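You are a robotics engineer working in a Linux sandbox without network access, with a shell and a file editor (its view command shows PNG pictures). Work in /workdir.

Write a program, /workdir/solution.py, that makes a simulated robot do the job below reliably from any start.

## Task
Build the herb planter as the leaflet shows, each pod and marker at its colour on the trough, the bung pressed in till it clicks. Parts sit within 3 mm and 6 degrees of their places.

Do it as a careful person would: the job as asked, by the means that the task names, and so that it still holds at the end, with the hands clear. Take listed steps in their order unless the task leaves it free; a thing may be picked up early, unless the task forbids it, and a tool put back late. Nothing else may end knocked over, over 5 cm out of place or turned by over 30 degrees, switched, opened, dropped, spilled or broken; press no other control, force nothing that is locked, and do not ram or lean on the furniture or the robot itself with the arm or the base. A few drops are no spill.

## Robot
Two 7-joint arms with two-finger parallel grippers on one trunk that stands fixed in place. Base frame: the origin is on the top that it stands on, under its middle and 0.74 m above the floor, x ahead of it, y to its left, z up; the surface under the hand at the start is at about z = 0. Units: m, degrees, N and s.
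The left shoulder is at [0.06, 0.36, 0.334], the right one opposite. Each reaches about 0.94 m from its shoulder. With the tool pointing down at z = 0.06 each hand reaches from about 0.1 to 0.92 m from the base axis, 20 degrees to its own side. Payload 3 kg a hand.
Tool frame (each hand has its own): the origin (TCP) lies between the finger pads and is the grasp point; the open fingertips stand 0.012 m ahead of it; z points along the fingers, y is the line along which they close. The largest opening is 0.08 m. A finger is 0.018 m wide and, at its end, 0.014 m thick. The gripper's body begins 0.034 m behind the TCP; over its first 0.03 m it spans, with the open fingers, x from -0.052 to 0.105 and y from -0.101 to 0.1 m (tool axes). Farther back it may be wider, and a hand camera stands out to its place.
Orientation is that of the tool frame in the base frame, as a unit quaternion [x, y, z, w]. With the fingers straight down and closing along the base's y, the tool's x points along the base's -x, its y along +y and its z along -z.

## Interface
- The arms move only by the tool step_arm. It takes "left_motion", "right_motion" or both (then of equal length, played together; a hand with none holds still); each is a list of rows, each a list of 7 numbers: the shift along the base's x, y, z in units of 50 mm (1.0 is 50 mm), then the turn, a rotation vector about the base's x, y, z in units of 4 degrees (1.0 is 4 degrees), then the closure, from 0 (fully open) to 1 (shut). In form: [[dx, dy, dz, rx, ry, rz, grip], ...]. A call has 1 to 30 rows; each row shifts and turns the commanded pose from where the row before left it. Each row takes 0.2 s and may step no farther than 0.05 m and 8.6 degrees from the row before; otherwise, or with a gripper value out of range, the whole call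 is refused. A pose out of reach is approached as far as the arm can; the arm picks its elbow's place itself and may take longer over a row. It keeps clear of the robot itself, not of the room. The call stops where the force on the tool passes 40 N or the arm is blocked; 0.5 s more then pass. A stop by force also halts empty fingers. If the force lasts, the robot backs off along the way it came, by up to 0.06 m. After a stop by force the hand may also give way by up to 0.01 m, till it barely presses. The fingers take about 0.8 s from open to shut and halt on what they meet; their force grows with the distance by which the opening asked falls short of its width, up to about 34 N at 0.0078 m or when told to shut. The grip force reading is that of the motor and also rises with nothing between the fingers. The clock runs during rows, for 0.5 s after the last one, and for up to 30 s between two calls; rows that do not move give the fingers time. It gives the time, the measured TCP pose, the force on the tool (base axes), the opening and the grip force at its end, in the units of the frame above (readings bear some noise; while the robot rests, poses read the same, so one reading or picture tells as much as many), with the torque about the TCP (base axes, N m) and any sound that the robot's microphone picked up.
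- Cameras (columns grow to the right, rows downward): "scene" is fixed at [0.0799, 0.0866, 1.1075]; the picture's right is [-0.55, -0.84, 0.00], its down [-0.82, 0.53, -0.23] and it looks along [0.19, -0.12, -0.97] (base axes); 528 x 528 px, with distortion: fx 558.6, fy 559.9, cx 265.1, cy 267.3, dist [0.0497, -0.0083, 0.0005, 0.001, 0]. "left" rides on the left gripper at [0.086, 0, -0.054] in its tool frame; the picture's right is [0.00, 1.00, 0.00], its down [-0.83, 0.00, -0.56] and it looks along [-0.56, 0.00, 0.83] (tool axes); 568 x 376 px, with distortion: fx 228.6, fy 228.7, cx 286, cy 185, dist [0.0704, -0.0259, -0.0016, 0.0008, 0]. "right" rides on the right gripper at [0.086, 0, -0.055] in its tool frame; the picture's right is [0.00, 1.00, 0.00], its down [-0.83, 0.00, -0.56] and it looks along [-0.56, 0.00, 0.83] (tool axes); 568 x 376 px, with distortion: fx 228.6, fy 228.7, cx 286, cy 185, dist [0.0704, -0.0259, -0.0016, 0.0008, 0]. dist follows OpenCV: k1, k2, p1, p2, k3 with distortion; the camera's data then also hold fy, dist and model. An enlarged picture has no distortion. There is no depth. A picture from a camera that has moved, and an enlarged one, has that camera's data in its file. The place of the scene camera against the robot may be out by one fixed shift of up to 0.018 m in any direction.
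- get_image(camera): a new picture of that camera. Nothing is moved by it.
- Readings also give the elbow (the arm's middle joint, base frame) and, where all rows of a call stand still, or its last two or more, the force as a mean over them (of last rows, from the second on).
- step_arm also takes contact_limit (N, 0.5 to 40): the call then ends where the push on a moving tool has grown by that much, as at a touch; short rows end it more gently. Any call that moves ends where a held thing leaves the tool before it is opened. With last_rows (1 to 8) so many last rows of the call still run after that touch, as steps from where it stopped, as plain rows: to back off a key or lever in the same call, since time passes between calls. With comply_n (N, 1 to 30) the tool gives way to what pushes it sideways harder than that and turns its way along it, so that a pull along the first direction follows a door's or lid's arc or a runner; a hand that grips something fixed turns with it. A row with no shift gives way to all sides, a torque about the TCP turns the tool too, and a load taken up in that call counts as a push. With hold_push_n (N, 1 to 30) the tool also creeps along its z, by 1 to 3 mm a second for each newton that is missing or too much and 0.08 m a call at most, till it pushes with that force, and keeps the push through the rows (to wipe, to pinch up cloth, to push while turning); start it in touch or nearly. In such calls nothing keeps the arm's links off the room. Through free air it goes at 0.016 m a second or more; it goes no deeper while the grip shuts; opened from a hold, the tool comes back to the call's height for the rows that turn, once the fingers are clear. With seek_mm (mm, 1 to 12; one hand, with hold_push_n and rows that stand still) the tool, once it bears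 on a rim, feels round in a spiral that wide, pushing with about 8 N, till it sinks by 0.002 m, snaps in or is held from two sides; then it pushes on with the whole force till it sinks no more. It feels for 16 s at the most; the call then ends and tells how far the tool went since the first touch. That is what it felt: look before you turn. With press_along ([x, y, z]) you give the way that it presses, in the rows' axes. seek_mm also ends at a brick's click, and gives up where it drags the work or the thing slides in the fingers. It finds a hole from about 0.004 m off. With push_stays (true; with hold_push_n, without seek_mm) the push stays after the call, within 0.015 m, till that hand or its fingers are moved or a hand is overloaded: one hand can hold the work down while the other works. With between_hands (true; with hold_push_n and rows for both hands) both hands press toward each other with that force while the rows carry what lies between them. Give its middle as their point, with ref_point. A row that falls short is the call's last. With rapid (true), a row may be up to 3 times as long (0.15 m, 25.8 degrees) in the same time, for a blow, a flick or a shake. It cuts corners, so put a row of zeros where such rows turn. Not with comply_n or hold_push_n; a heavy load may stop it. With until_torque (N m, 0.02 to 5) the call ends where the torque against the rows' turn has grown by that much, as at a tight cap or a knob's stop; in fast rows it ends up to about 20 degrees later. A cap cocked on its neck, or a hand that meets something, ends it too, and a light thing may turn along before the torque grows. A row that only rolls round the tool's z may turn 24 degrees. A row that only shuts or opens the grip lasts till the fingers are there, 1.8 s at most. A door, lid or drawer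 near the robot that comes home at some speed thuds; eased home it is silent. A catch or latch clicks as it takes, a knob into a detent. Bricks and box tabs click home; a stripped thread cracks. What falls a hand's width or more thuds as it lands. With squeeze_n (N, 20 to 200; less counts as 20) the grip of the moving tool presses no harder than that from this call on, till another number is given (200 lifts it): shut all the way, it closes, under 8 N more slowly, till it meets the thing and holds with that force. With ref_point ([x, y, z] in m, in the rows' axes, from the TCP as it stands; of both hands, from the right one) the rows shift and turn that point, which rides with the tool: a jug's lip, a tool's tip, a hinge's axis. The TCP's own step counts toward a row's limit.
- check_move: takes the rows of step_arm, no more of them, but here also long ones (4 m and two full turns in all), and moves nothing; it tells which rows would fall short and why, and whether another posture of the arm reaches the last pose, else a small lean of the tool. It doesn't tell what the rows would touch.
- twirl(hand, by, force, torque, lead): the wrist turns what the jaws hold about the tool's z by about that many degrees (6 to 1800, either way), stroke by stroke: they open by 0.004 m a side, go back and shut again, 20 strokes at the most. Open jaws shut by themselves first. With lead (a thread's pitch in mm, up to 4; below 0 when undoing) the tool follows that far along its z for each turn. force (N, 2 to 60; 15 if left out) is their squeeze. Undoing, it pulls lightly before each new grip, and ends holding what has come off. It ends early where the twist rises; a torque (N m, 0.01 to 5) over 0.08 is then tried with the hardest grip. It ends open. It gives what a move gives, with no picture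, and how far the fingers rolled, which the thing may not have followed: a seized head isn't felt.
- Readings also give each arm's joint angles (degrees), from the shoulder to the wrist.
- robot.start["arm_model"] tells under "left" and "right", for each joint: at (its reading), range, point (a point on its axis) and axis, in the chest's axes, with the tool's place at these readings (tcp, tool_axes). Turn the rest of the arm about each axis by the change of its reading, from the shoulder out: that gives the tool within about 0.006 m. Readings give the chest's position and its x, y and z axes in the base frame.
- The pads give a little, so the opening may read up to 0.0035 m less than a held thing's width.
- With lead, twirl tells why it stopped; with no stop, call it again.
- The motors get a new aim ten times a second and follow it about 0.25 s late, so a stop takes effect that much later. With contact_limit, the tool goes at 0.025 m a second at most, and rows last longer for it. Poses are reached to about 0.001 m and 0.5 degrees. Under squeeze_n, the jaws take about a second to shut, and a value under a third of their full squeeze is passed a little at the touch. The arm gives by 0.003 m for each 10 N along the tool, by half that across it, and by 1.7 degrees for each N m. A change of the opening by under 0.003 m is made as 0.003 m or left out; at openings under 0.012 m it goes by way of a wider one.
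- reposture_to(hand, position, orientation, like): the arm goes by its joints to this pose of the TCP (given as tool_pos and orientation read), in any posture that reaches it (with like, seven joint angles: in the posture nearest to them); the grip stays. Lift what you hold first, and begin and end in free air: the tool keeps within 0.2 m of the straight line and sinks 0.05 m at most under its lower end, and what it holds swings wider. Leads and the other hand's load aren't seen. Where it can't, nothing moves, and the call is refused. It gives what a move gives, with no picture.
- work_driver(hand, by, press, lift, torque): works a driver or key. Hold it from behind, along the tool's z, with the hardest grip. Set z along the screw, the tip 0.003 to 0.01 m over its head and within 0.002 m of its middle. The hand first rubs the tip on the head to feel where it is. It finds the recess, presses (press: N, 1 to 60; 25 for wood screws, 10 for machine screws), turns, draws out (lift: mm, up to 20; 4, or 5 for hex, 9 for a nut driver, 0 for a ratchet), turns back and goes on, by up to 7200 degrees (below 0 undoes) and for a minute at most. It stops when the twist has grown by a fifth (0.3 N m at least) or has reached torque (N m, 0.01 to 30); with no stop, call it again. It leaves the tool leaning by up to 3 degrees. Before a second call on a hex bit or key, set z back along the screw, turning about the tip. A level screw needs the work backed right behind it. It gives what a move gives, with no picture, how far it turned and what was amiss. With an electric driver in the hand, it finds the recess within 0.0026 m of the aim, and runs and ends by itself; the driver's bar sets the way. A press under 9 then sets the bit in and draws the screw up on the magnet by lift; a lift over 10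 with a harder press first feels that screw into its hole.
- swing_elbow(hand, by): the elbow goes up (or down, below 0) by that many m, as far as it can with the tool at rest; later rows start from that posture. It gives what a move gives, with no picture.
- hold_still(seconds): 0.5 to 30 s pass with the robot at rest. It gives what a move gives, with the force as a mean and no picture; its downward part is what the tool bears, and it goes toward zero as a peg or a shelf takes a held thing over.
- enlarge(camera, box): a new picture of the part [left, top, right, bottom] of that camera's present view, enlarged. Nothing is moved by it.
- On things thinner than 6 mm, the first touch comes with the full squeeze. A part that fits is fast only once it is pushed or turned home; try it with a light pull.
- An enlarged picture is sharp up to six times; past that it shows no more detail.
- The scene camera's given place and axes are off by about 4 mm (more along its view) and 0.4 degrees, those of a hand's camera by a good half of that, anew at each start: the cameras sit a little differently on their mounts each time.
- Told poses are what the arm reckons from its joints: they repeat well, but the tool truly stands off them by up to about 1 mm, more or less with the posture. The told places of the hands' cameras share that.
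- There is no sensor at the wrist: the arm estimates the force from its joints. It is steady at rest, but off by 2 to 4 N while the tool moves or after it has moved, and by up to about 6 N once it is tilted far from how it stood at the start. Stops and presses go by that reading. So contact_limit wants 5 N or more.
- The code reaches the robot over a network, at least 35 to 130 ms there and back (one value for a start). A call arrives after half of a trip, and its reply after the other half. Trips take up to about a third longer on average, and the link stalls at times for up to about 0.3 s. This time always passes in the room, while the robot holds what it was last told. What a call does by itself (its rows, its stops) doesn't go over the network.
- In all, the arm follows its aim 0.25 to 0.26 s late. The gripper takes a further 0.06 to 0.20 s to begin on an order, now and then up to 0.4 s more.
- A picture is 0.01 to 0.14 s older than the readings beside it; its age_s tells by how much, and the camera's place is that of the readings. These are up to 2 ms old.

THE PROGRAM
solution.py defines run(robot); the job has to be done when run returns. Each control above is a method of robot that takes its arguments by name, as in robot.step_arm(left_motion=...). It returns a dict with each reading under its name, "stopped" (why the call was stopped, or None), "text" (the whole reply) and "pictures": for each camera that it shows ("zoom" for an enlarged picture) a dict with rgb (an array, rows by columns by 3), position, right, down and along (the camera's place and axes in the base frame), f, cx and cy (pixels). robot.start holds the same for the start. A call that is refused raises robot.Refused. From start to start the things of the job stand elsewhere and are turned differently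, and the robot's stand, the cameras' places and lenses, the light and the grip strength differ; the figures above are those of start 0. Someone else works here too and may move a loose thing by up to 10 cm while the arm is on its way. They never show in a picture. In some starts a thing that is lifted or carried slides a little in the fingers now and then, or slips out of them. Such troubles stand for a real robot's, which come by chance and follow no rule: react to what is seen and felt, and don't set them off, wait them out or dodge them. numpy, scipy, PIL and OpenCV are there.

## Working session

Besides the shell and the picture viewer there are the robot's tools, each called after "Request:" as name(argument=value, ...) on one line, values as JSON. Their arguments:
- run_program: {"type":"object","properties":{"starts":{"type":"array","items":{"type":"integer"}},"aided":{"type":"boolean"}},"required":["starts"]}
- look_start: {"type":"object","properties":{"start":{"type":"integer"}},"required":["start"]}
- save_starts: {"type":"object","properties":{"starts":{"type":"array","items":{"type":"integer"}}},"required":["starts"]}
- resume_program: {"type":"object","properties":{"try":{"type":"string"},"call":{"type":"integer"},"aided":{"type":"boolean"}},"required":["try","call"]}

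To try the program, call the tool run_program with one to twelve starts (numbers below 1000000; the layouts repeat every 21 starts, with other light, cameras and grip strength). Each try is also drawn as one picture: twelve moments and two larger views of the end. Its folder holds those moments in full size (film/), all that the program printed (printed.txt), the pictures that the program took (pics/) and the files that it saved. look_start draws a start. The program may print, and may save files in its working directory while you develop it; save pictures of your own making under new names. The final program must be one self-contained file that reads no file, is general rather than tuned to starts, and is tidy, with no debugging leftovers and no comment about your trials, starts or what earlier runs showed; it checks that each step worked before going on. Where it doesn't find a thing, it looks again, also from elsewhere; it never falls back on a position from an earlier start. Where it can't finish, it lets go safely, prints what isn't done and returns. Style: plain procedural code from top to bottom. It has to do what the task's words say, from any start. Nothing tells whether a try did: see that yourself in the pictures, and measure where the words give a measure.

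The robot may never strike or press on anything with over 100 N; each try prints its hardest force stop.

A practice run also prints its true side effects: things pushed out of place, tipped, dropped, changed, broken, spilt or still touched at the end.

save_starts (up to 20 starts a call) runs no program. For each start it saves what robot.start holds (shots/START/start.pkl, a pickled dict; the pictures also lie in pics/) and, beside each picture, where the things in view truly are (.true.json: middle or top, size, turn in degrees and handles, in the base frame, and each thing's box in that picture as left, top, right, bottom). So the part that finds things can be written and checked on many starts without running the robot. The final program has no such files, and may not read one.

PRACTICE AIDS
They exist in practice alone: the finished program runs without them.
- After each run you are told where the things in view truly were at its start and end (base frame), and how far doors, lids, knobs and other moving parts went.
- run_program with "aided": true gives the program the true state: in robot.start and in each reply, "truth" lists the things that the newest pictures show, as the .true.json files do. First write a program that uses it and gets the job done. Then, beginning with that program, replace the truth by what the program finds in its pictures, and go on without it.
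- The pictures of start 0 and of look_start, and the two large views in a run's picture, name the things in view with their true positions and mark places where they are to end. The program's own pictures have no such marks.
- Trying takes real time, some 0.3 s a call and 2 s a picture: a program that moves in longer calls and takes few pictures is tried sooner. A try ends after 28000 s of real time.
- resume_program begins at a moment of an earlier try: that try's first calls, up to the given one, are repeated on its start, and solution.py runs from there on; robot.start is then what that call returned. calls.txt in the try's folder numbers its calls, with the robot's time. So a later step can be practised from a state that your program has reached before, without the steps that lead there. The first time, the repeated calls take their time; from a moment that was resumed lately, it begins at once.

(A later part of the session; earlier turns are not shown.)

View /workdir/dev/v.png

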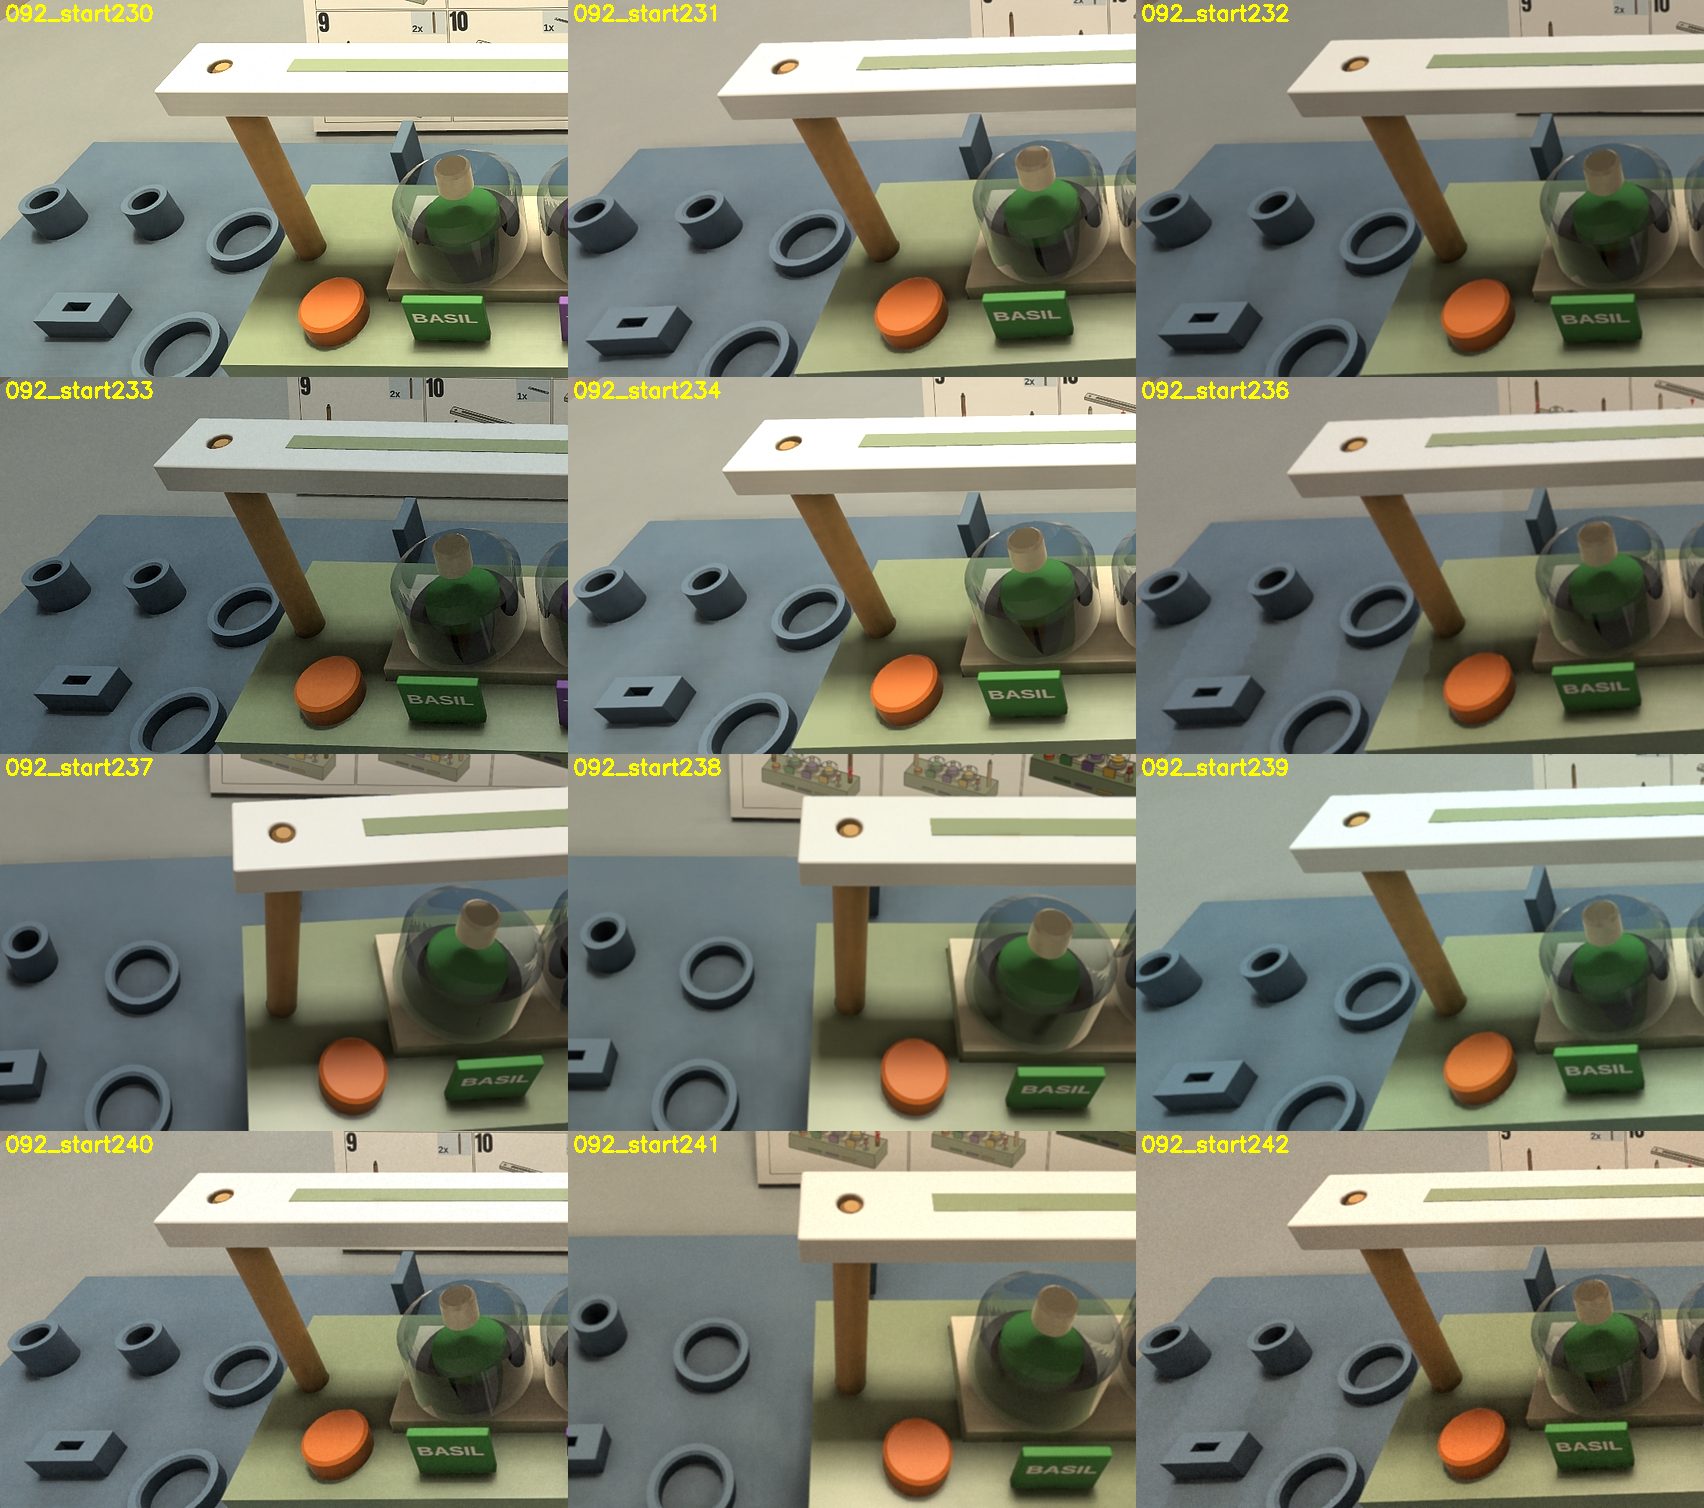

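```bash
cd /workdir && wc -l runs/092_start237/calls.txt && head -120 runs/092_start237/calls.txt | cut -c1-200; ls runs/092_start237/pics | wc -l; cat dev/tail.py; cat dev/build.sh
```

```text
658 runs/092_start237/calls.txt
1 3.1 s reposture_to
2 5.7 s reposture_to
3 7.2 s step_arm
4 7.4 s enlarge
5 7.5 s enlarge
6 17.4 s reposture_to
7 18.2 s step_arm
8 18.4 s enlarge
9 18.5 s enlarge
10 22.2 s reposture_to
11 23.0 s step_arm
12 23.1 s enlarge
13 23.2 s enlarge
14 26.5 s reposture_to
15 27.3 s step_arm
16 27.4 s enlarge
17 27.6 s enlarge
18 29.7 s reposture_to
19 32.5 s reposture_to
20 35.5 s reposture_to
21 36.3 s step_arm
22 36.5 s enlarge
23 36.6 s enlarge
24 39.0 s reposture_to
25 39.8 s step_arm
26 40.0 s enlarge
27 40.1 s enlarge
28 41.8 s reposture_to
29 42.6 s step_arm
30 42.8 s enlarge
31 42.9 s enlarge
32 45.6 s reposture_to
33 46.5 s step_arm
34 46.6 s enlarge
35 46.8 s enlarge
36 79.5 s step_arm
37 84.1 s reposture_to
38 87.9 s reposture_to
39 90.1 s reposture_to
40 92.4 s reposture_to
41 94.8 s reposture_to
42 95.7 s step_arm
43 95.8 s enlarge
44 100.8 s step_arm
45 100.9 s enlarge
46 104.1 s step_arm
47 106.7 s step_arm
48 109.1 s step_arm
49 111.5 s reposture_to
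50 113.7 s reposture_to
51 114.5 s step_arm
52 114.8 s enlarge
53 115.0 s enlarge
54 118.5 s step_arm
55 118.7 s enlarge
56 118.8 s enlarge
57 126.5 s step_arm
58 127.3 s step_arm
59 129.7 s step_arm
60 130.6 s step_arm
61 132.4 s step_arm
62 134.0 s step_arm
63 134.2 s enlarge
64 136.9 s step_arm
65 139.8 s reposture_to
66 142.2 s reposture_to
67 145.2 s reposture_to
68 146.1 s step_arm
69 146.2 s enlarge
70 151.2 s step_arm
71 151.3 s enlarge
72 154.4 s step_arm
73 157.1 s step_arm
74 159.5 s step_arm
75 161.4 s reposture_to
76 162.2 s step_arm
77 162.3 s enlarge
78 162.5 s enlarge
79 165.6 s step_arm
80 165.7 s enlarge
81 165.8 s enlarge
82 172.9 s step_arm
83 173.7 s step_arm
84 175.6 s step_arm
85 177.2 s step_arm
86 177.3 s enlarge
87 188.3 s step_arm
88 190.8 s reposture_to
89 193.2 s reposture_to
90 194.1 s reposture_to
91 197.4 s reposture_to
92 200.6 s reposture_to
93 201.4 s step_arm
94 201.6 s enlarge
95 206.5 s step_arm
96 206.6 s enlarge
97 209.7 s step_arm
98 212.3 s step_arm
99 214.8 s step_arm
100 218.0 s reposture_to
101 218.9 s reposture_to
102 219.7 s step_arm
103 219.8 s enlarge
104 220.0 s enlarge
105 222.8 s step_arm
106 223.0 s enlarge
107 223.1 s enlarge
108 230.2 s step_arm
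109 231.1 s step_arm
110 232.9 s step_arm
111 234.6 s step_arm
112 234.7 s enlarge
113 241.3 s step_arm
114 244.1 s reposture_to
115 247.7 s reposture_to
116 248.5 s step_arm
117 248.6 s enlarge
118 253.5 s step_arm
119 253.6 s enlarge
120 256.7 s step_arm
404


# ======== development logging
import pickle as _pk, time as _tm, traceback as _tb
np.set_printoptions(precision=2,suppress=True,linewidth=190)
import builtins as _bi
_DBG=open('debug.txt','w')
def print(*a,**k):
    _bi.print(*a,file=_DBG,flush=True)
    if str(a[0]).startswith(('Not done','The planter','Traceback','The trough')): _bi.print(*a)
_LOG={'views':[],'fits':[],'events':[]}
_LOUD=[False]; _KEYS=set()
def _t(): return '[%4d %3d]'%(now['readings'].get('t',0),len(_LOG['views']))
def _pv(p): return np.concatenate([p[:3,3],[tilt_of(p),heading(p[:3,0])]])
def _d(a,b): return np.concatenate([(inverse(a)@b)[:3,3],Rotation.from_matrix((inverse(a)@b)[:3,:3]).as_rotvec(degrees=True)])
def _state(): return {k:_pk.loads(_pk.dumps(now.get(k))) for k in ('parts','mat','trough','fixtures','camera fix','colour cast','ruled out')}
def _wrap(name,before=None,after=None):
    f=globals()[name]
    def g(*a,**k):
        c=before(*a,**k) if before else None
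        r=f(*a,**k)
        if after: after(r,c,*a,**k)
        return r
    globals()[name]=g
def _photo(v,c,*a):
    v['id']=len(_LOG['views']); _LOG['views'].append({k:x for k,x in v.items() if k not in('rgb','smooth')})
_wrap('photograph',after=_photo)
def _note(r,c,reply):
    s={k:v for k,v in reply.items() if k not in _KEYS and not k.startswith('stopped in')} if _KEYS and 'left_tool_pos' in reply else None
    if not _KEYS: _KEYS.update(reply); _KEYS.update(['stopped','text','pictures','truth','stops so far']+[h+x for h in HANDS for x in ('_mean force'," joints allow a turn about the tool's z of")])
    if reply.get('stopped') or s: print(_t(),'     stopped:',str(reply.get('stopped')).replace('the force on the tool changed by as much as was asked','touch').split('; the commanded')[0][:160],s or '')
    if 'text' in reply: _LOG['events'].append((len(_LOG['views']),reply['text'],reply.get('truth')))
_wrap('note',after=_note)
def _ev(tag,part,views,**k): _LOG['fits'].append(dict(tag=tag,kind=part['kind'],pose=part['pose'],idx=[p is part for p in now['parts']].index(True),views=[v['id'] for v in views],state=_state(),**k))
def _survey(r,c):
    if now['trough'] is None: return print('survey failed')
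    print(_t(),'survey',r,_pv(now['trough']),now['colour cast'],{h:_d(np.eye(4),now['camera fix'][h]) for h in HANDS})
    print('   ',' | '.join('%s %s'%(p['kind'],'LOST' if p['pose'] is None else '%.2f'%p['score']+(' t%d'%tilt_of(p['pose']) if tilt_of(p['pose'])>2 else '')) for p in now['parts'])); _LOG['world']=_state()
_wrap('survey',after=_survey)
_wrap('plan_step',before=lambda s,p:_tm.process_time(),after=lambda r,c,s,p:print(_t(),'== %s: %s cost %.0f lean %.0f yaw %.0f at %s %s (%.0fs)'%(r['part']['kind'],r['hand'],r['cost'],angle(r['tool'][:3,2],-UP),heading(r['tool'][:3,0]),_pv(r['part']['pose']).round(),'' if r['goal']['step'] else 'STAGE',_tm.process_time()-c) if r else '== NO PLAN'))
def _cred(r,c,views,part,score,pose):
    if r: part['score']=score
_wrap('credible',after=_cred)
_wrap('search',before=lambda p:print(_t(),'search',p['kind'],p['last pose'] is not None and p['last pose'][:3,3]),after=lambda r,c,p:print(_t(),'  found',r and (_pv(p['pose']),'%.2f'%p['score'])))
def _stood(r,c,views,part,score,pose):
    if _LOUD[0]: print(_t(),'   refit %.2f (was %.2f)'%(r[0],part['score']),(r[1]-part['pose'])[:3,3],'tilt %.1f free %.2f/%.1f'%(tilt_of(r[1]),score,tilt_of(pose))); _ev('refit',dict.__call__(part) if 0 else part,views,result=r)
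_wrap('grounded',after=_stood)
_r0=refit
def refit(*a):
    _LOUD[0]=True
    try: return _r0(*a)
    finally: _LOUD[0]=False
_wrap('take',after=lambda r,c,plan:print(_t(),'   held %.1f'%plan['part']['width'],_d(inverse(plan['hold']['tool']),plan['part']['in hand'])))
def _lih(r,c,h,views):
    p=now['held'][h]; k=p['kind']; b=np.array([[0,0,0.],[0,0,corners_of(k)[-1,2]]]); d=carry(p['in hand'],b)-carry(c,b)
    print(_t(),'   in hand %.2f bottom %s top %s turn %s'%(_F[-7],d[0],d[1],turn_between(c,p['in hand'])),'SLID' if any(_O[-2:]) else ''); _ev('hand',p,views,prior=c,hand=h)
_wrap('look_in_hand',before=lambda h,v:now['held'][h]['in hand'],after=_lih)
_wrap('track_trough',before=lambda v,p:now['trough'],after=lambda r,c,v,p:(print(_t(),'   trough %.2f'%_S[0],_d(c,now['trough'])[[0,1,2,5]]),_ev('trough',p,v,result=(0,now['trough']),prior=c)))
def _sink(r,c,h,b):
    p=now['held'][h]; print(_t(),'   sink left %.1f'%r,'F',reading(h,'contact_force'),'off',tool_of(h)[:2,3]-b[:2],'at',carry(inverse(now['trough']),(tool_of(h)@p['in hand'])[:3,3]) if p else '','open %.1f'%opening_of(h))
_wrap('sink',before=lambda h,b:tool_of(h),after=_sink)
def _play(r,c,h,rows,**o):
    if 'hold_push_n' in o or o.get('contact_limit',0)>20: print(_t(),'   push moved',(tool_of(h)-c)[:3,3],'F',reading(h,'contact_force'))
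_wrap('play',before=lambda h,*a,**o:tool_of(h),after=_play)
_S=[0]
_F=[]; _O=[0]
_wrap('fit',after=lambda r,c,*a,**k:(_S.__setitem__(0,r[0]),_F.append(r[0])))
_wrap('outdoes',after=lambda r,c,*a:_O.append(r))
_wrap('examine',before=lambda p,v:(_pv(p['pose']),p['score']),after=lambda r,c,p,v:print(_t(),'  examine',p['kind'],c[0].round(),'%.2f'%c[1],'->',r and (_pv(p['pose']).round(),'%.2f'%p['score'])))
_wrap('seated_pose',after=lambda r,c,v,p:(print(_t(),'   confirm %.2f'%r[0],_d(p['pose'],r[1]),'' if sits_at(p['seat'],r[1]) else 'OFF'),_ev('confirm',p,v,result=r)))
_wrap('set_down',before=lambda h:print(_t(),'set down'))
_wrap('regain_trough',before=lambda h:print(_t(),'regain'),after=lambda r,c,h:print(_t(),'  trough now',_pv(now['trough'])))
_run=run
def run(robot):
    try: _run(robot)
    except Exception: _tb.print_exc(); print(_tb.format_exc())
    finally:
        _LOG['end']=_state(); _pk.dump(_LOG,open('log.pkl','wb')); print('cpu %.0f'%_tm.process_time())

_wrap('glide',after=lambda r,c,h,t:print(_t(),'   glide',t[-1][:3,3]))
_wrap('reposture',after=lambda r,c,h,q:(not r or np.abs(q-joints_of(h)).max()>20) and print(_t(),'   reposture',r,q.round(),joints_of(h).round()))
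def _save(step):
    s={k:v for k,v in now.items() if k not in('robot','lens')}; s['readings']={k:v for k,v in now['readings'].items() if k not in('pictures','truth','text')}
    s['lens']={h:dict(now['lens'][h],rgb=now['lens'][h]['rgb'].shape) for h in HANDS}
    _LOG.setdefault('saves',[]).append((step,_pk.dumps(s),dict(SEAT_HEIGHTS)))
_wrap('try_step',before=_save)
def _marg(r,c,h,ends,sc):
    low=[(round(float(m)),s[0][1][:3,3].round().tolist()) for m,s in r['margins'] if m<8]
    if low or r['own margin']<0: print(_t(),'   margins',low,'own %.0f'%r['own margin'])
_wrap('with_margins',after=_marg)
_wrap('joint_route',after=lambda r,c,h,a,b,s:r is None and print(_t(),'   NO ROUTE',h,a.round(),b.round()))
_wrap('doubt',before=lambda f:print(_t(),'LOOK OVER',f,(tool_of('left')@MOUNT['left'])[:3,3]))
_wrap('find_leaflet',after=lambda r,c,v:print('leaflet',carry(inverse(now['mat']),carry(r[1],[0,-28.5,-162.5])).round(),'%.1f'%heading((inverse(now['mat'])@r[1])[:3,0])))
#!/bin/bash
# usage: build.sh [extra files]  -> solution.py
cd /workdir
python3 - "$@" <<'P'
import glob,sys
s='\n\n'.join(open(f).read() for f in sorted(glob.glob('src/*.py')))
for f in sys.argv[1:]: s+=open(f).read()
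open('solution.py','w').write(s)
compile(s,'solution.py','exec'); print(len(s.splitlines()),'lines')
P
```

View /workdir/runs/092_start237/film.png

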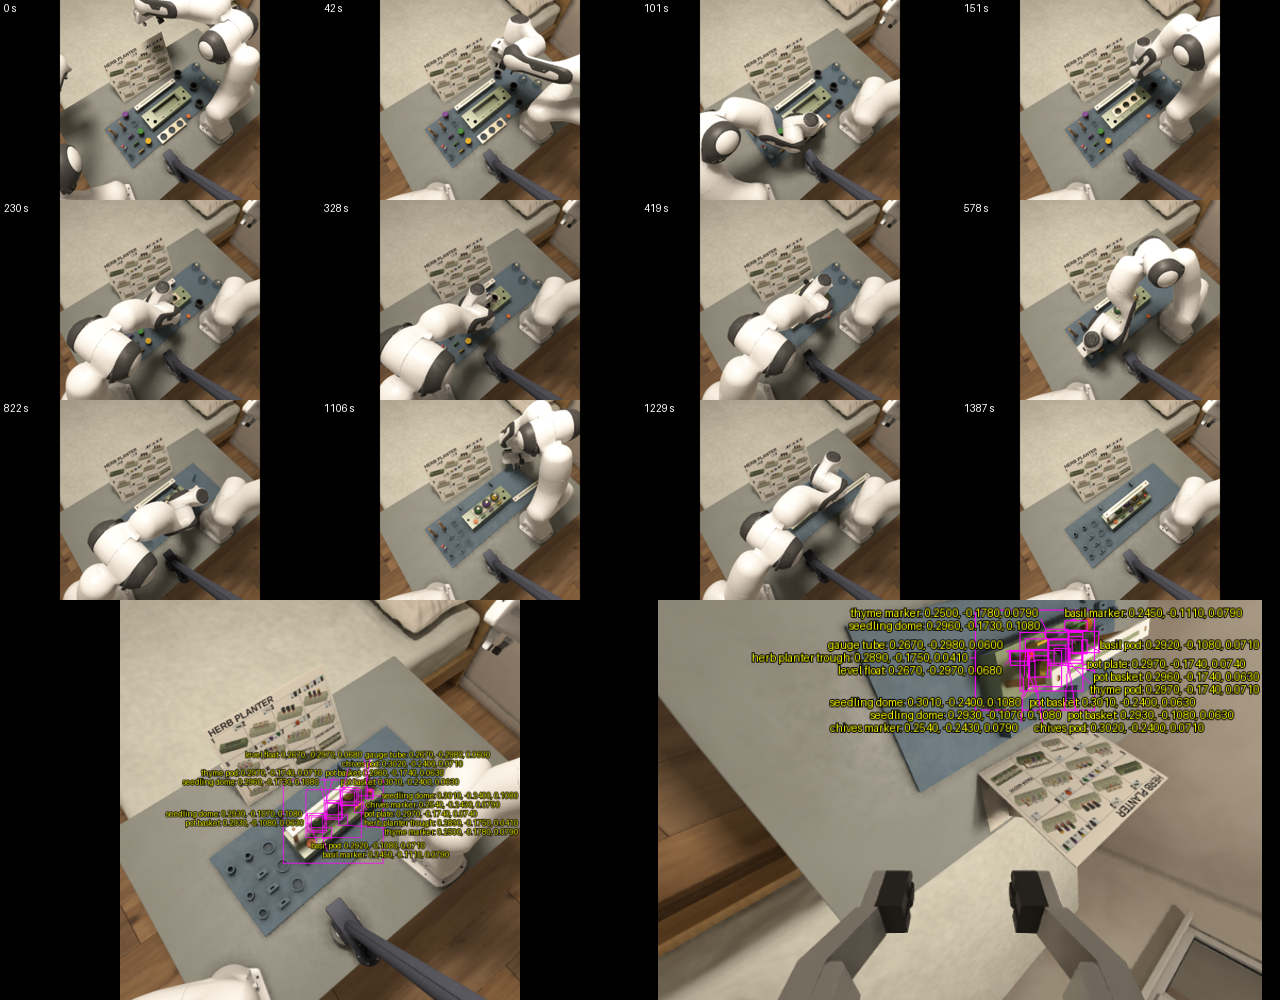

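```bash
cd /workdir && dev/build.sh dev/tail.py && cat src/40_move.py && cat src/32_clear.py
```

```text
2640 lines
# ---------------------------------------------------------------- moving

def note(reply):
    if 'left_tool_pos' in reply:
        now['readings'] = reply
        now['seen tool'] = {}
        now['heard'] += str(reply.get('heard', ''))
    return reply


def reading(hand, name):
    return np.array(now['readings'][hand + '_' + name], float)


def joints_of(hand):
    return reading(hand, 'joint angles')


def opening_of(hand):
    return 1000 * float(reading(hand, 'opening'))


def tool_of(hand):
    """The tool's pose; a picture taken since the last move tells it more finely than the readings."""
    if hand in now['seen tool']:
        return now['seen tool'][hand]
    return frame(1000 * reading(hand, 'tool_pos') + now['tool offset'][hand],
                 Rotation.from_quat(reading(hand, 'orientation')).as_matrix())


def aim_of(hand):
    """The commanded pose, round which the tool scatters by some tenths of a mm and up to half a degree."""
    return shifted(now['aim'][hand], now['tool offset'][hand])


def follow_slide(hand):
    """Reckons with a part that has slid down until the fingers have closed on a thinner piece of it."""
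    part, tool = now['held'][hand], tool_of(hand)
    poses = shifted(np.tile(part['pose'], (60, 1, 1)), -np.arange(60.0)[:, None] * UP)
    pose = poses[np.argmax(own_gap(part['kind'], inverse(poses) @ tool, opening_of(hand) + 3.5) > 0)]
    in_hand = inverse(tool) @ pose
    part.update({'pose': pose, 'in hand': in_hand, 'gripped': in_hand, 'width': opening_of(hand)})
    raise Setback('the %s has slid down in the fingers' % part['kind'])


def check_held(hand, stopped):
    """Makes sure by the opening that a hand still has its part, if any. What has fallen near the trough may have
    knocked the parts that stand out of it, so these have to be checked again."""
    part = now['held'][hand]
    if part is None:
        return
    narrowest = part['width'] - (2 if part['width'] < 16 else part['width'] / 2)
    if 'left the tool' in (stopped or '') or opening_of(hand) < narrowest:
        note(now['robot'].hold_still(seconds=1.5))
    part['pose'] = tool_of(hand) @ part['in hand']
    if opening_of(hand) >= narrowest:
        return
    if opening_of(hand) > 2:
        follow_slide(hand)
    now['held'][hand] = None
    if distance(placed(now['trough'], TROUGH_WALLS), box_of(part) * [1, 1, 0]).min() < 40:
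        doubt(STANDING)
    lose(part, 'has slipped out of the fingers')


def play(hand, rows, **options):
    """Runs rows of shifts and turns and keeps track of the commanded pose; gives the reason for a stop."""
    rows = np.array(rows, float)
    rows[:, :3] = np.diff(rows[:, :3].cumsum(0).round(1), axis=0, prepend=0)
    for batch in np.split(rows, range(30, len(rows), 30)):
        motion = [[*(row[:3] / 50).tolist(), *(row[3:] / 4).tolist(), now['closure'][hand]] for row in batch]
        stopped = note(now['robot'].step_arm(**{hand + '_motion': motion}, **options))['stopped']
        path = [now['aim'][hand]]
        for step in np.repeat(batch / 8, 8, axis=0):
            path.append(frame(path[-1][:3, 3] + step[:3], turn(step[3:]) @ path[-1][:3, :3]))
        reached = shifted(tool_of(hand), -now['tool offset'][hand])
        nearest = min(path, key=lambda pose: np.linalg.norm((pose - reached)[:3, 3]))
        gave_way = 'measured' in (stopped or '') or 'hold_push_n' in options
        astray = gave_way or np.linalg.norm((nearest - reached)[:3, 3]) > 2
        now['aim'][hand] = reached if astray else nearest if stopped else path[-1]
        check_held(hand, stopped)
        if stopped:
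            return stopped
    return None


def rows_to(start, end, stride):
    step = np.concatenate([end[:3, 3] - start[:3, 3], turn_between(start, end)])
    count = int(np.ceil(max(1, np.linalg.norm(step[:3]) / stride, np.linalg.norm(step[3:]) / 5)))
    return [step / count] * count


def set_jaws(hand, opening, **options):
    now['closure'][hand] = float(np.clip(1 - opening / 80, 0, 1))
    return play(hand, [np.zeros(6)] * (5 if opening else 7), **options)


def scene_for(hand, other=None):
    """What a moving arm has to reckon with."""
    part = now['held'][hand]
    load = None if part is None else load_balls(part['kind'], part['in hand'])
    balls = [PALM_BALLS, finger_balls(opening_of(hand))]
    return {'solids': solids_around(part) + FENCE + haunts(), 'load': load,
            'other': joints_of(OTHER[hand]) if other is None else other,
            'balls': np.vstack(balls + ([] if load is None else [load]))}


def glide(hand, tools):
    """Takes the tool through some poses by rows."""
    stops = [now['aim'][hand], *tools]
    play(hand, [row for start, end in zip(stops, stops[1:]) for row in rows_to(start, end, 30)] + [np.zeros(6)] * 2)


def reposture(hand, joints):
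    """Asks the robot to go to a posture by its joints; tells whether it agreed to."""
    pose = tool_at(hand, joints)
    try:
        reply = note(now['robot'].reposture_to(hand=hand, position=(pose[:3, 3] / 1000).tolist(), like=joints.tolist(),
                                               orientation=Rotation.from_matrix(pose[:3, :3]).as_quat().tolist()))
    except now['robot'].Refused:
        return False
    now['aim'][hand] = shifted(tool_of(hand), -now['tool offset'][hand]) if reply['stopped'] else pose
    check_held(hand, reply['stopped'])
    return True


def swing(hand, joints, splits=5):
    """Goes to a posture in legs short enough for the tool to stay near a straight line and for the robot to agree;
    the shortest go by rows. Tells whether the arm got there."""
    start = joints_of(hand)
    tools = tool_at(hand, joint_line(start, joints))
    places = tools[:, :3, 3]
    chord = places[0] + np.linspace(0, 1, len(places))[:, None] * (places[-1] - places[0])
    straight = np.linalg.norm(places - chord, axis=1).max() < 150 and places[:, 2].min() > places[[0, -1], 2].min() - 30
    if not (straight and reposture(hand, joints)):
        if splits and np.abs(joints - start).max() > 12:
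            return swing(hand, (start + joints) / 2, splits - 1) and swing(hand, joints, splits - 1)
        glide(hand, tools[::-3][::-1])
    elbows = link_frames(hand, [joints, joints_of(hand)])[2][:, :3, 3]
    return np.linalg.norm(tool_of(hand)[:3, 3] - places[-1]) < 6 and np.linalg.norm(elbows[0] - elbows[1]) < 90


def miss_cost(hand, tools):
    """High for tool poses near those at which a hand has failed before."""
    marks = np.array([(0, 0, -150), (60, 0, 0)])
    aparts = [np.linalg.norm(carry(tools, marks) - carry(tool, marks), axis=-1).max(-1) for tool in now['missed'][hand]]
    return sum(30 * np.maximum(0, 1 - apart / 50) for apart in aparts)


def travel(hand, joints):
    """Goes to a posture through free air; the other arm makes way where it has to."""
    if np.abs(joints - joints_of(hand)).max() < 1:
        return True
    scene = scene_for(hand)
    in_the_way = self_gap(hand, joint_line(joints_of(hand), joints)[::2], scene['other'], scene['load']).min() < 90
    if in_the_way and joints is not REST and np.abs(scene['other'] - REST).max() > 10:
        travel(OTHER[hand], REST)
        scene = scene_for(hand)
    route = joint_route(hand, joints_of(hand), joints, scene)
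    if route is not None and all(swing(hand, stop) for stop in route):
        return True
    now['missed'][hand].append(tool_at(hand, joints))
    return False


def best_posture(hand, poses, costs=None):
    """The handiest free posture that gives one of these tool poses, or None."""
    scene = scene_for(hand, other=REST)
    poses = np.array(poses)
    costs = np.zeros(len(poses)) if costs is None else np.array(costs, float)
    costs = costs + miss_cost(hand, poses)
    free = ball_gap(scene['solids'], poses, scene['balls']) > 17
    options = [(postures(hand, pose, np.arange(-197.0, 108, 8)), cost) for pose, cost in zip(poses[free], costs[free])]
    if not options:
        return None
    joints = np.concatenate([found for found, _ in options])
    costs = np.concatenate([np.full(len(found), cost) for found, cost in options])
    costs = costs + posture_cost(hand, joints) + np.abs(joints - joints_of(hand)).max(-1) / 60
    joints = joints[np.argsort(costs)][:400]
    joints = joints[joint_room(joints) > 4]
    if not len(joints):
        return None
    joints = joints[arm_gap(hand, joints, scene['solids'], REST, scene['load']) > 17]
    return joints[0] if len(joints) else None
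# ---------------------------------------------------------------- keeping clear

MARGIN = 14

# Balls (x, y, z, radius) that fill the right arm's links, in the frames of link_frames. The left arm mirrors it.
LINK_BALLS = [
    [(0, 0, -170, 83), (0, 0, -130, 62), (0, -35, -65, 62), (0, -65, 0, 64), (0, 0, 0, 64), (0, 65, 0, 64)],
    [(0, 35, 65, 62), (0, 0, 125, 62), (0, 0, 185, 62), (20, 0, 240, 62), (55, 35, 285, 58), (82, 55, 316, 60)],
    [(0, -55, 0, 60), (-40, -35, 40, 58), (-82, 0, 100, 60), (-82, 0, 160, 60)],
    [(0, 45, -180, 48), (0, 80, -130, 35), (0, 88, -80, 38), (0, 82, 0, 52), (0, 30, 0, 54)],
    [(0, 0, 0, 52), (-10, -22, 0, 44), (-44, 0, 0, 48), (-88, 0, -35, 48), (-88, 0, 10, 48), (-88, 0, 55, 46)],
    [(0, 0, -135, 46), (0, -70, -125, 28), (0, 60, -112, 14), (0, 88, -105, 16)],
]
BALL_LINK = np.concatenate([[link] * len(balls) for link, balls in enumerate(LINK_BALLS)])
BALL_RADII = np.concatenate(LINK_BALLS)[:, 3]
PALM_BALLS = np.array(
    [(x, y, -42, 8) for x in (-12, 0, 12) for y in np.linspace(-92, 92, 19)]
    + [(0, y, z, 21) for z in (-60, -82) for y in np.linspace(-81, 81, 11)]
    + [(x, y, -50, 6) for x in (-47, -36) for y in (-11, 0, 11)]
    + [(-41, y, z, 14) for y in (-5, 5) for z in (-62, -76)]
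    + [(92, -8, -66, 20), (92, 8, -66, 20), (35, 0, -90, 9), (50, 0, -84, 9), (65, 0, -78, 9)], float)
FINGER_BALLS = np.array(
    [(x, y, 9, 3) for x in (-4, 0, 4) for y in (3, 7, 11.5)]
    + [(x, y, z, 3) for x in (-6.5, 0, 6.5) for y in (3, 11.5) for z in (6, 0, -5)]
    + [(x, y, z, 4) for x in (-7, 0, 7) for y, z in ((15, -12), (21, -20), (22, -28))]
    + [(x, y, z, 4) for x in (-7, 7) for y, z in ((12, -13), (17, -24))], float)
HULL_BALLS = np.array([(0, y, z, 25) for z in (-57, -84) for y in np.linspace(-78, 78, 5)]
                      + [(92, 0, -66, 26), (-41, -11, -62, 18), (-41, 11, -62, 18)]
                      + [(0, y, z, 11) for y in (-22, 22) for z in (2, -22)], float)


def finger_balls(opening):
    one = FINGER_BALLS + [0, opening / 2, 0, 0]
    return np.vstack([one, one * [1, -1, 1, 1]])


def ball_gap(solids, poses, balls, cap=40):
    """For each pose, the room between the balls that ride on it and the solids."""
    gaps = distance(solids, carry(poses, balls[:, :3]), cap + balls[:, 3].max()) - balls[:, 3]
    return np.minimum(gaps.min(-1), cap)


def arm_balls(hand, joints):
    frames, mirror = link_frames(hand, joints), [1, SIGNS[hand][0], 1]
    centres = [carry(at, np.array(balls, float)[:, :3] * mirror) for at, balls in zip(frames, LINK_BALLS)]
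    return np.concatenate(centres, -2), frames[-1]


def pair_gap(centres, radii, others, other_radii):
    apart = np.linalg.norm(centres[..., :, None, :] - others[..., None, :, :], axis=-1)
    return (apart - radii[:, None] - other_radii).min((-1, -2))


def self_gap(hand, joints, other_joints, load=None):
    """For each posture, the room between the arm and the rest of the robot, less what the robot insists on."""
    centres, tools = arm_balls(hand, joints)
    others, other_tool = arm_balls(OTHER[hand], other_joints)
    others = np.vstack([others, carry(other_tool, HULL_BALLS[:, :3])])
    other_radii = np.concatenate([BALL_RADII, HULL_BALLS[:, 3] + 25])
    hull = HULL_BALLS if load is None else np.vstack([HULL_BALLS, load[::max(1, len(load) // 24)]])
    ends = np.concatenate([centres[:, BALL_LINK > 2], carry(tools, hull[:, :3])], 1)
    end_radii = np.concatenate([BALL_RADII[BALL_LINK > 2], hull[:, 3]])
    middle = (BALL_LINK == 1) | (BALL_LINK == 2)
    trunk = np.arange(len(BALL_LINK)) < 8
    return np.min([(distance(BODY, ends, 140) - end_radii).min(-1) - 4, pair_gap(ends, end_radii, others, other_radii),
                   pair_gap(centres[:, middle], BALL_RADII[middle], others, other_radii) - 15,
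                   pair_gap(ends, end_radii, centres[:, trunk], BALL_RADII[trunk])], 0) - 12


def link_gap(hand, joints, solids):
    """For each posture, the room between the arm's moving links and some solids."""
    moving = BALL_LINK > 0
    return (distance(solids, arm_balls(hand, joints)[0][:, moving], 110) - BALL_RADII[moving]).min(-1)


def arm_gap(hand, joints, solids, other_joints, load=None):
    """For each posture, the room between the arm's links and some solids or the rest of the robot."""
    return np.minimum(link_gap(hand, joints, solids), self_gap(hand, joints, other_joints, load))


def posture_cost(hand, joints):
    """Low for a natural posture: elbow up, wrist not flipped, joints away from their ends."""
    elbow = link_frames(hand, joints)[2][..., 2, 3]
    room = np.minimum(joints - JOINT_LOW, JOINT_HIGH - joints)
    return ((np.maximum(0, 20 - room) ** 2).sum(-1) / 40 + np.maximum(0, 640 - elbow) / 30
            + np.abs(joints[..., [0, 2, 4]]).sum(-1) / 60 + np.maximum(0, 22 - joints[..., 3] + 30) / 3)


def joint_line(start, end):
    count = int(np.abs(end - start).sum() / 2.5) + 2
    return start + np.linspace(0, 1, count)[:, None] * (end - start)


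def least_room(hand, joints, solids, balls):
    """The least room that an arm, with the balls on its tool, has among some solids in any of these postures."""
    return min(ball_gap(solids, tool_at(hand, joints), balls).min(), link_gap(hand, joints, solids).min())


def with_margins(hand, ends, scene):
    """A scene with the room that a route has to keep: less than usual only from what is near at one of its ends."""
    groups = {}
    for solid in scene['solids']:
        groups.setdefault(min(MARGIN, least_room(hand, ends, [solid], scene['balls']) - 3), []).append(solid)
    own_margin = min(MARGIN, self_gap(hand, ends, scene['other'], scene['load']).min() - 3)
    return {**scene, 'margins': sorted(groups.items(), reverse=True), 'own margin': own_margin}


def line_is_free(hand, start, end, scene):
    """Whether the arm, with its hand and load, keeps its margins on the way from one posture to another."""
    joints = joint_line(start, end)
    if any(least_room(hand, joints, solids, scene['balls']) < margin for margin, solids in scene['margins']):
        return False
    return self_gap(hand, joints[::2], scene['other'], scene['load']).min() >= scene['own margin']


def random_route(hand, start, end, scene):
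    """A route that is found by growing random trees of postures from both of its ends, or None."""
    chance = np.random.default_rng(0)
    trees = [[[start]], [[end]]]
    for count in range(300):
        tree, far_tree = trees[count % 2], trees[1 - count % 2]
        aim = start + chance.random() * (end - start) + chance.normal(0, 15 + count / 6, 7)
        aim = np.clip(aim, JOINT_LOW + 8, JOINT_HIGH - 8)
        branch = min(tree, key=lambda path: np.abs(path[-1] - aim).sum())
        if tool_at(hand, aim)[2, 3] > 700 or not line_is_free(hand, branch[-1], aim, scene):
            continue
        tree.append(branch + [aim])
        for path in sorted(far_tree, key=lambda path: np.abs(path[-1] - aim).sum())[:3]:
            if line_is_free(hand, aim, path[-1], scene):
                route = tree[-1] + path[::-1]
                return (route if count % 2 == 0 else route[::-1])[1:]
    return None


def joint_route(hand, start, end, scene):
    """Postures to pass through from start to end, or None."""
    ends = np.array([start, end])
    scene = with_margins(hand, ends, scene)
    if line_is_free(hand, start, end, scene):
        return [end]
    tools = tool_at(hand, ends)
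    for height in tools[:, 2, 3].max() + np.array([30, 70, 120, 180]):
        tracks = [follow(hand, q, [shifted(tool, UP * (height - tool[2, 3]) * k / 4) for k in range(1, 5)])
                  for q, tool in zip(ends, tools)]
        stops = [track[-1] for track in tracks if track is not None]
        for middle in [[stop] for stop in stops] + [stops]:
            route = [start] + middle + [end]
            if all(line_is_free(hand, a, b, scene) for a, b in zip(route, route[1:])):
                return route[1:]
    folded = [np.concatenate([q[:1], FOLDED[1:6], q[6:]]) for q in ends]
    for middle in ([(folded[0] + folded[1]) / 2], folded[:1], folded[1:], folded):
        route = [start] + middle + [end]
        if all(line_is_free(hand, a, b, scene) for a, b in zip(route, route[1:])):
            return route[1:]
    return random_route(hand, start, end, scene)
```

Request:
run_program(starts=[237])

```text
start 237: the program ran to its end; ended at 1451 s after 696 calls; force stops 3, the hardest at 80 N; side effects: none; picture: runs/093_start237/film.png
truly, at the start (base frame, m): herb planter trough middle [0.289, -0.176, 0.041], turned -87.0 degrees; pot plate middle [0.157, -0.114, 0.018], turned -88.0 degrees; pot basket middle [0.186, -0.359, 0.038], turned 76.0 degrees; seedling dome middle [0.22, -0.564, 0.037], turned -2.0 degrees; basil pod middle [0.26, 0.048, 0.042], turned -87.0 degrees; basil marker middle [0.222, 0.111, 0.034], turned -87.0 degrees; pot basket middle [0.3, -0.41, 0.038], turned -87.0 degrees; seedling dome middle [0.305, -0.505, 0.037], turned -87.0 degrees; thyme pod middle [0.405, 0.064, 0.042], turned -14.0 degrees; thyme marker middle [0.277, 0.114, 0.034], turned -87.0 degrees; pot basket middle [0.439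, -0.386, 0.038], turned -69.0 degrees; seedling dome middle [0.413, -0.538, 0.037], turned -24.0 degrees; chives pod middle [0.185, 0.044, 0.042], turned -87.0 degrees; chives marker middle [0.167, 0.109, 0.034], turned -87.0 degrees; gauge tube middle [0.179, 0.174, 0.052], turned -87.0 degrees; level float middle [0.244, 0.178, 0.06], turned -87.0 degrees
truly, at the end (base frame, m): herb planter trough middle [0.288, -0.176, 0.041], turned -87.0 degrees; pot plate middle [0.297, -0.175, 0.074], turned -87.0 degrees; pot basket middle [0.301, -0.241, 0.063], turned 146.0 degrees; seedling dome middle [0.297, -0.175, 0.108], turned 71.0 degrees; basil pod middle [0.294, -0.109, 0.071], turned -78.0 degrees; basil marker middle [0.246, -0.112, 0.079], turned 93.0 degrees; pot basket middle [0.297, -0.175, 0.063], turned 2.0 degrees; seedling dome middle [0.3, -0.242, 0.108], turned -36.0 degrees; thyme pod middle [0.296, -0.175, 0.071], turned -39.0 degrees; thyme marker middle [0.249, -0.178, 0.079], turned -87.0 degrees; pot basket middle [0.293, -0.11, 0.063], turned -30.0 degrees; seedling dome middle [0.293, -0.11, 0.108], turned -3.0 degrees; chives pod middle [0.301, -0.241, 0.071], turned -130.0 degrees; chives marker middle [0.253, -0.244, 0.079], turned 93.0 degrees; gauge tube middle [0.265, -0.298, 0.06], turned -163.0 degrees; level float middle [0.266, -0.298, 0.068], turned -37.0 degrees
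The planter is built.
```

```bash
cd /workdir && cp dev/final_v14.py solution.py && grep -n -i "stopped:" runs/093_start237/debug.txt | grep -v "touch" | cut -c1-300; echo; grep -n "==" runs/093_start237/debug.txt | cut -c1-200
```

```text
221:[1076 148]      stopped: stopped in row 6 (right hand): the force on the tool passed its limit at 46 N (the readings are from after the stop) 
236:[1093 154]      stopped: stopped in row 9 (right hand): the force on the tool passed its limit at 58 N (the readings are from after the stop) 

6:[  45  16] == plate: left cost 24 lean 0 yaw 2 at [ 158. -115.   10.    0.   92.]  (0s)
17:[ 134  23] == basket: right cost 7 lean 0 yaw -129 at [ 439. -386.   10.    0.  126.]  (0s)
29:[ 177  30] == basket: left cost 19 lean 7 yaw 87 at [ 301. -410.   10.    0.  -48.]  (7s)
36:[ 238  38] == basket: right cost 21 lean 30 yaw -42 at [ 235. -475.    9.    0. -132.]  (12s)
48:[ 291  45] == basket: left cost 33 lean 30 yaw -20 at [ 188. -359.   10.    0.  100.]  (4s)
66:[ 353  55] == green pod: left cost 6 lean 0 yaw -159 at [261.  47.  10.   0. -39.]  (1s)
77:[ 392  62] == purple pod: left cost 9 lean 0 yaw -170 at [406.  63.  10.   0.  25.]  (2s)
88:[ 433  69] == yellow pod: left cost 17 lean 8 yaw 49 at [187.  44.  10.   0. -26.]  (5s)
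106:[ 493  79] == dome: right cost 7 lean 0 yaw -123 at [ 414. -537.   11.    0.  162.]  (1s)
118:[ 537  86] == dome: right cost 17 lean 15 yaw 138 at [ 222. -562.    9.    0.   33.]  (6s)
131:[ 583  95] == dome: right cost 15 lean 15 yaw 148 at [ 306. -504.   10.    0.   88.]  (4s)
143:[ 621 102] == green marker: right cost 31 lean 8 yaw 3 at [224. 110.  11.   0. -87.]  (1s)
160:[ 668 111] == purple marker: left cost 20 lean 0 yaw -177 at [278. 113.  11.   0. -87.]  (1s)
171:[ 715 118] == tube: right cost 27 lean 8 yaw -164 at [180. 172.  10.   0. 151.] STAGE (22s)
178:[ 790 122] == yellow marker: left cost 33 lean 22 yaw -177 at [168. 108.  11.   0. -87.]  (3s)
189:[ 837 129] == tube: right cost 28 lean 8 yaw 165 at [ 344. -454.   11.    0.    0.] STAGE (110s)
196:[ 909 133] == bar: right cost 21 lean 0 yaw -87 at [ 407. -171.   50.    0.  -87.] STAGE (61s)
203:[ 978 137] == bung: left cost 53 lean 22 yaw 177 at [ 166. -255.   10.    0.   63.] STAGE (6s)
211:[1032 142] == bung: right cost 9 lean 0 yaw -15 at [ 412. -210.   10.    0.   -0.]  (1s)
248:[1136 154] == tube: right cost 23 lean 38 yaw 150 at [ 386. -512.   11.    0.    0.]  (12s)
259:[1191 161] == float: left cost 19 lean 23 yaw 149 at [245. 176.   9.   0. -16.]  (9s)
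270:[1253 168] == post: left cost 10 lean 0 yaw -146 at [348. 116.  10.   0. -56.]  (3s)
281:[1297 175] == post: right cost 6 lean 0 yaw -143 at [345. 181.  10.   0. -68.]  (0s)
314:[1362 191] == bar: right cost 19 lean 10 yaw -90 at [ 227. -520.   11.    0.  -90.]  (0s)
```

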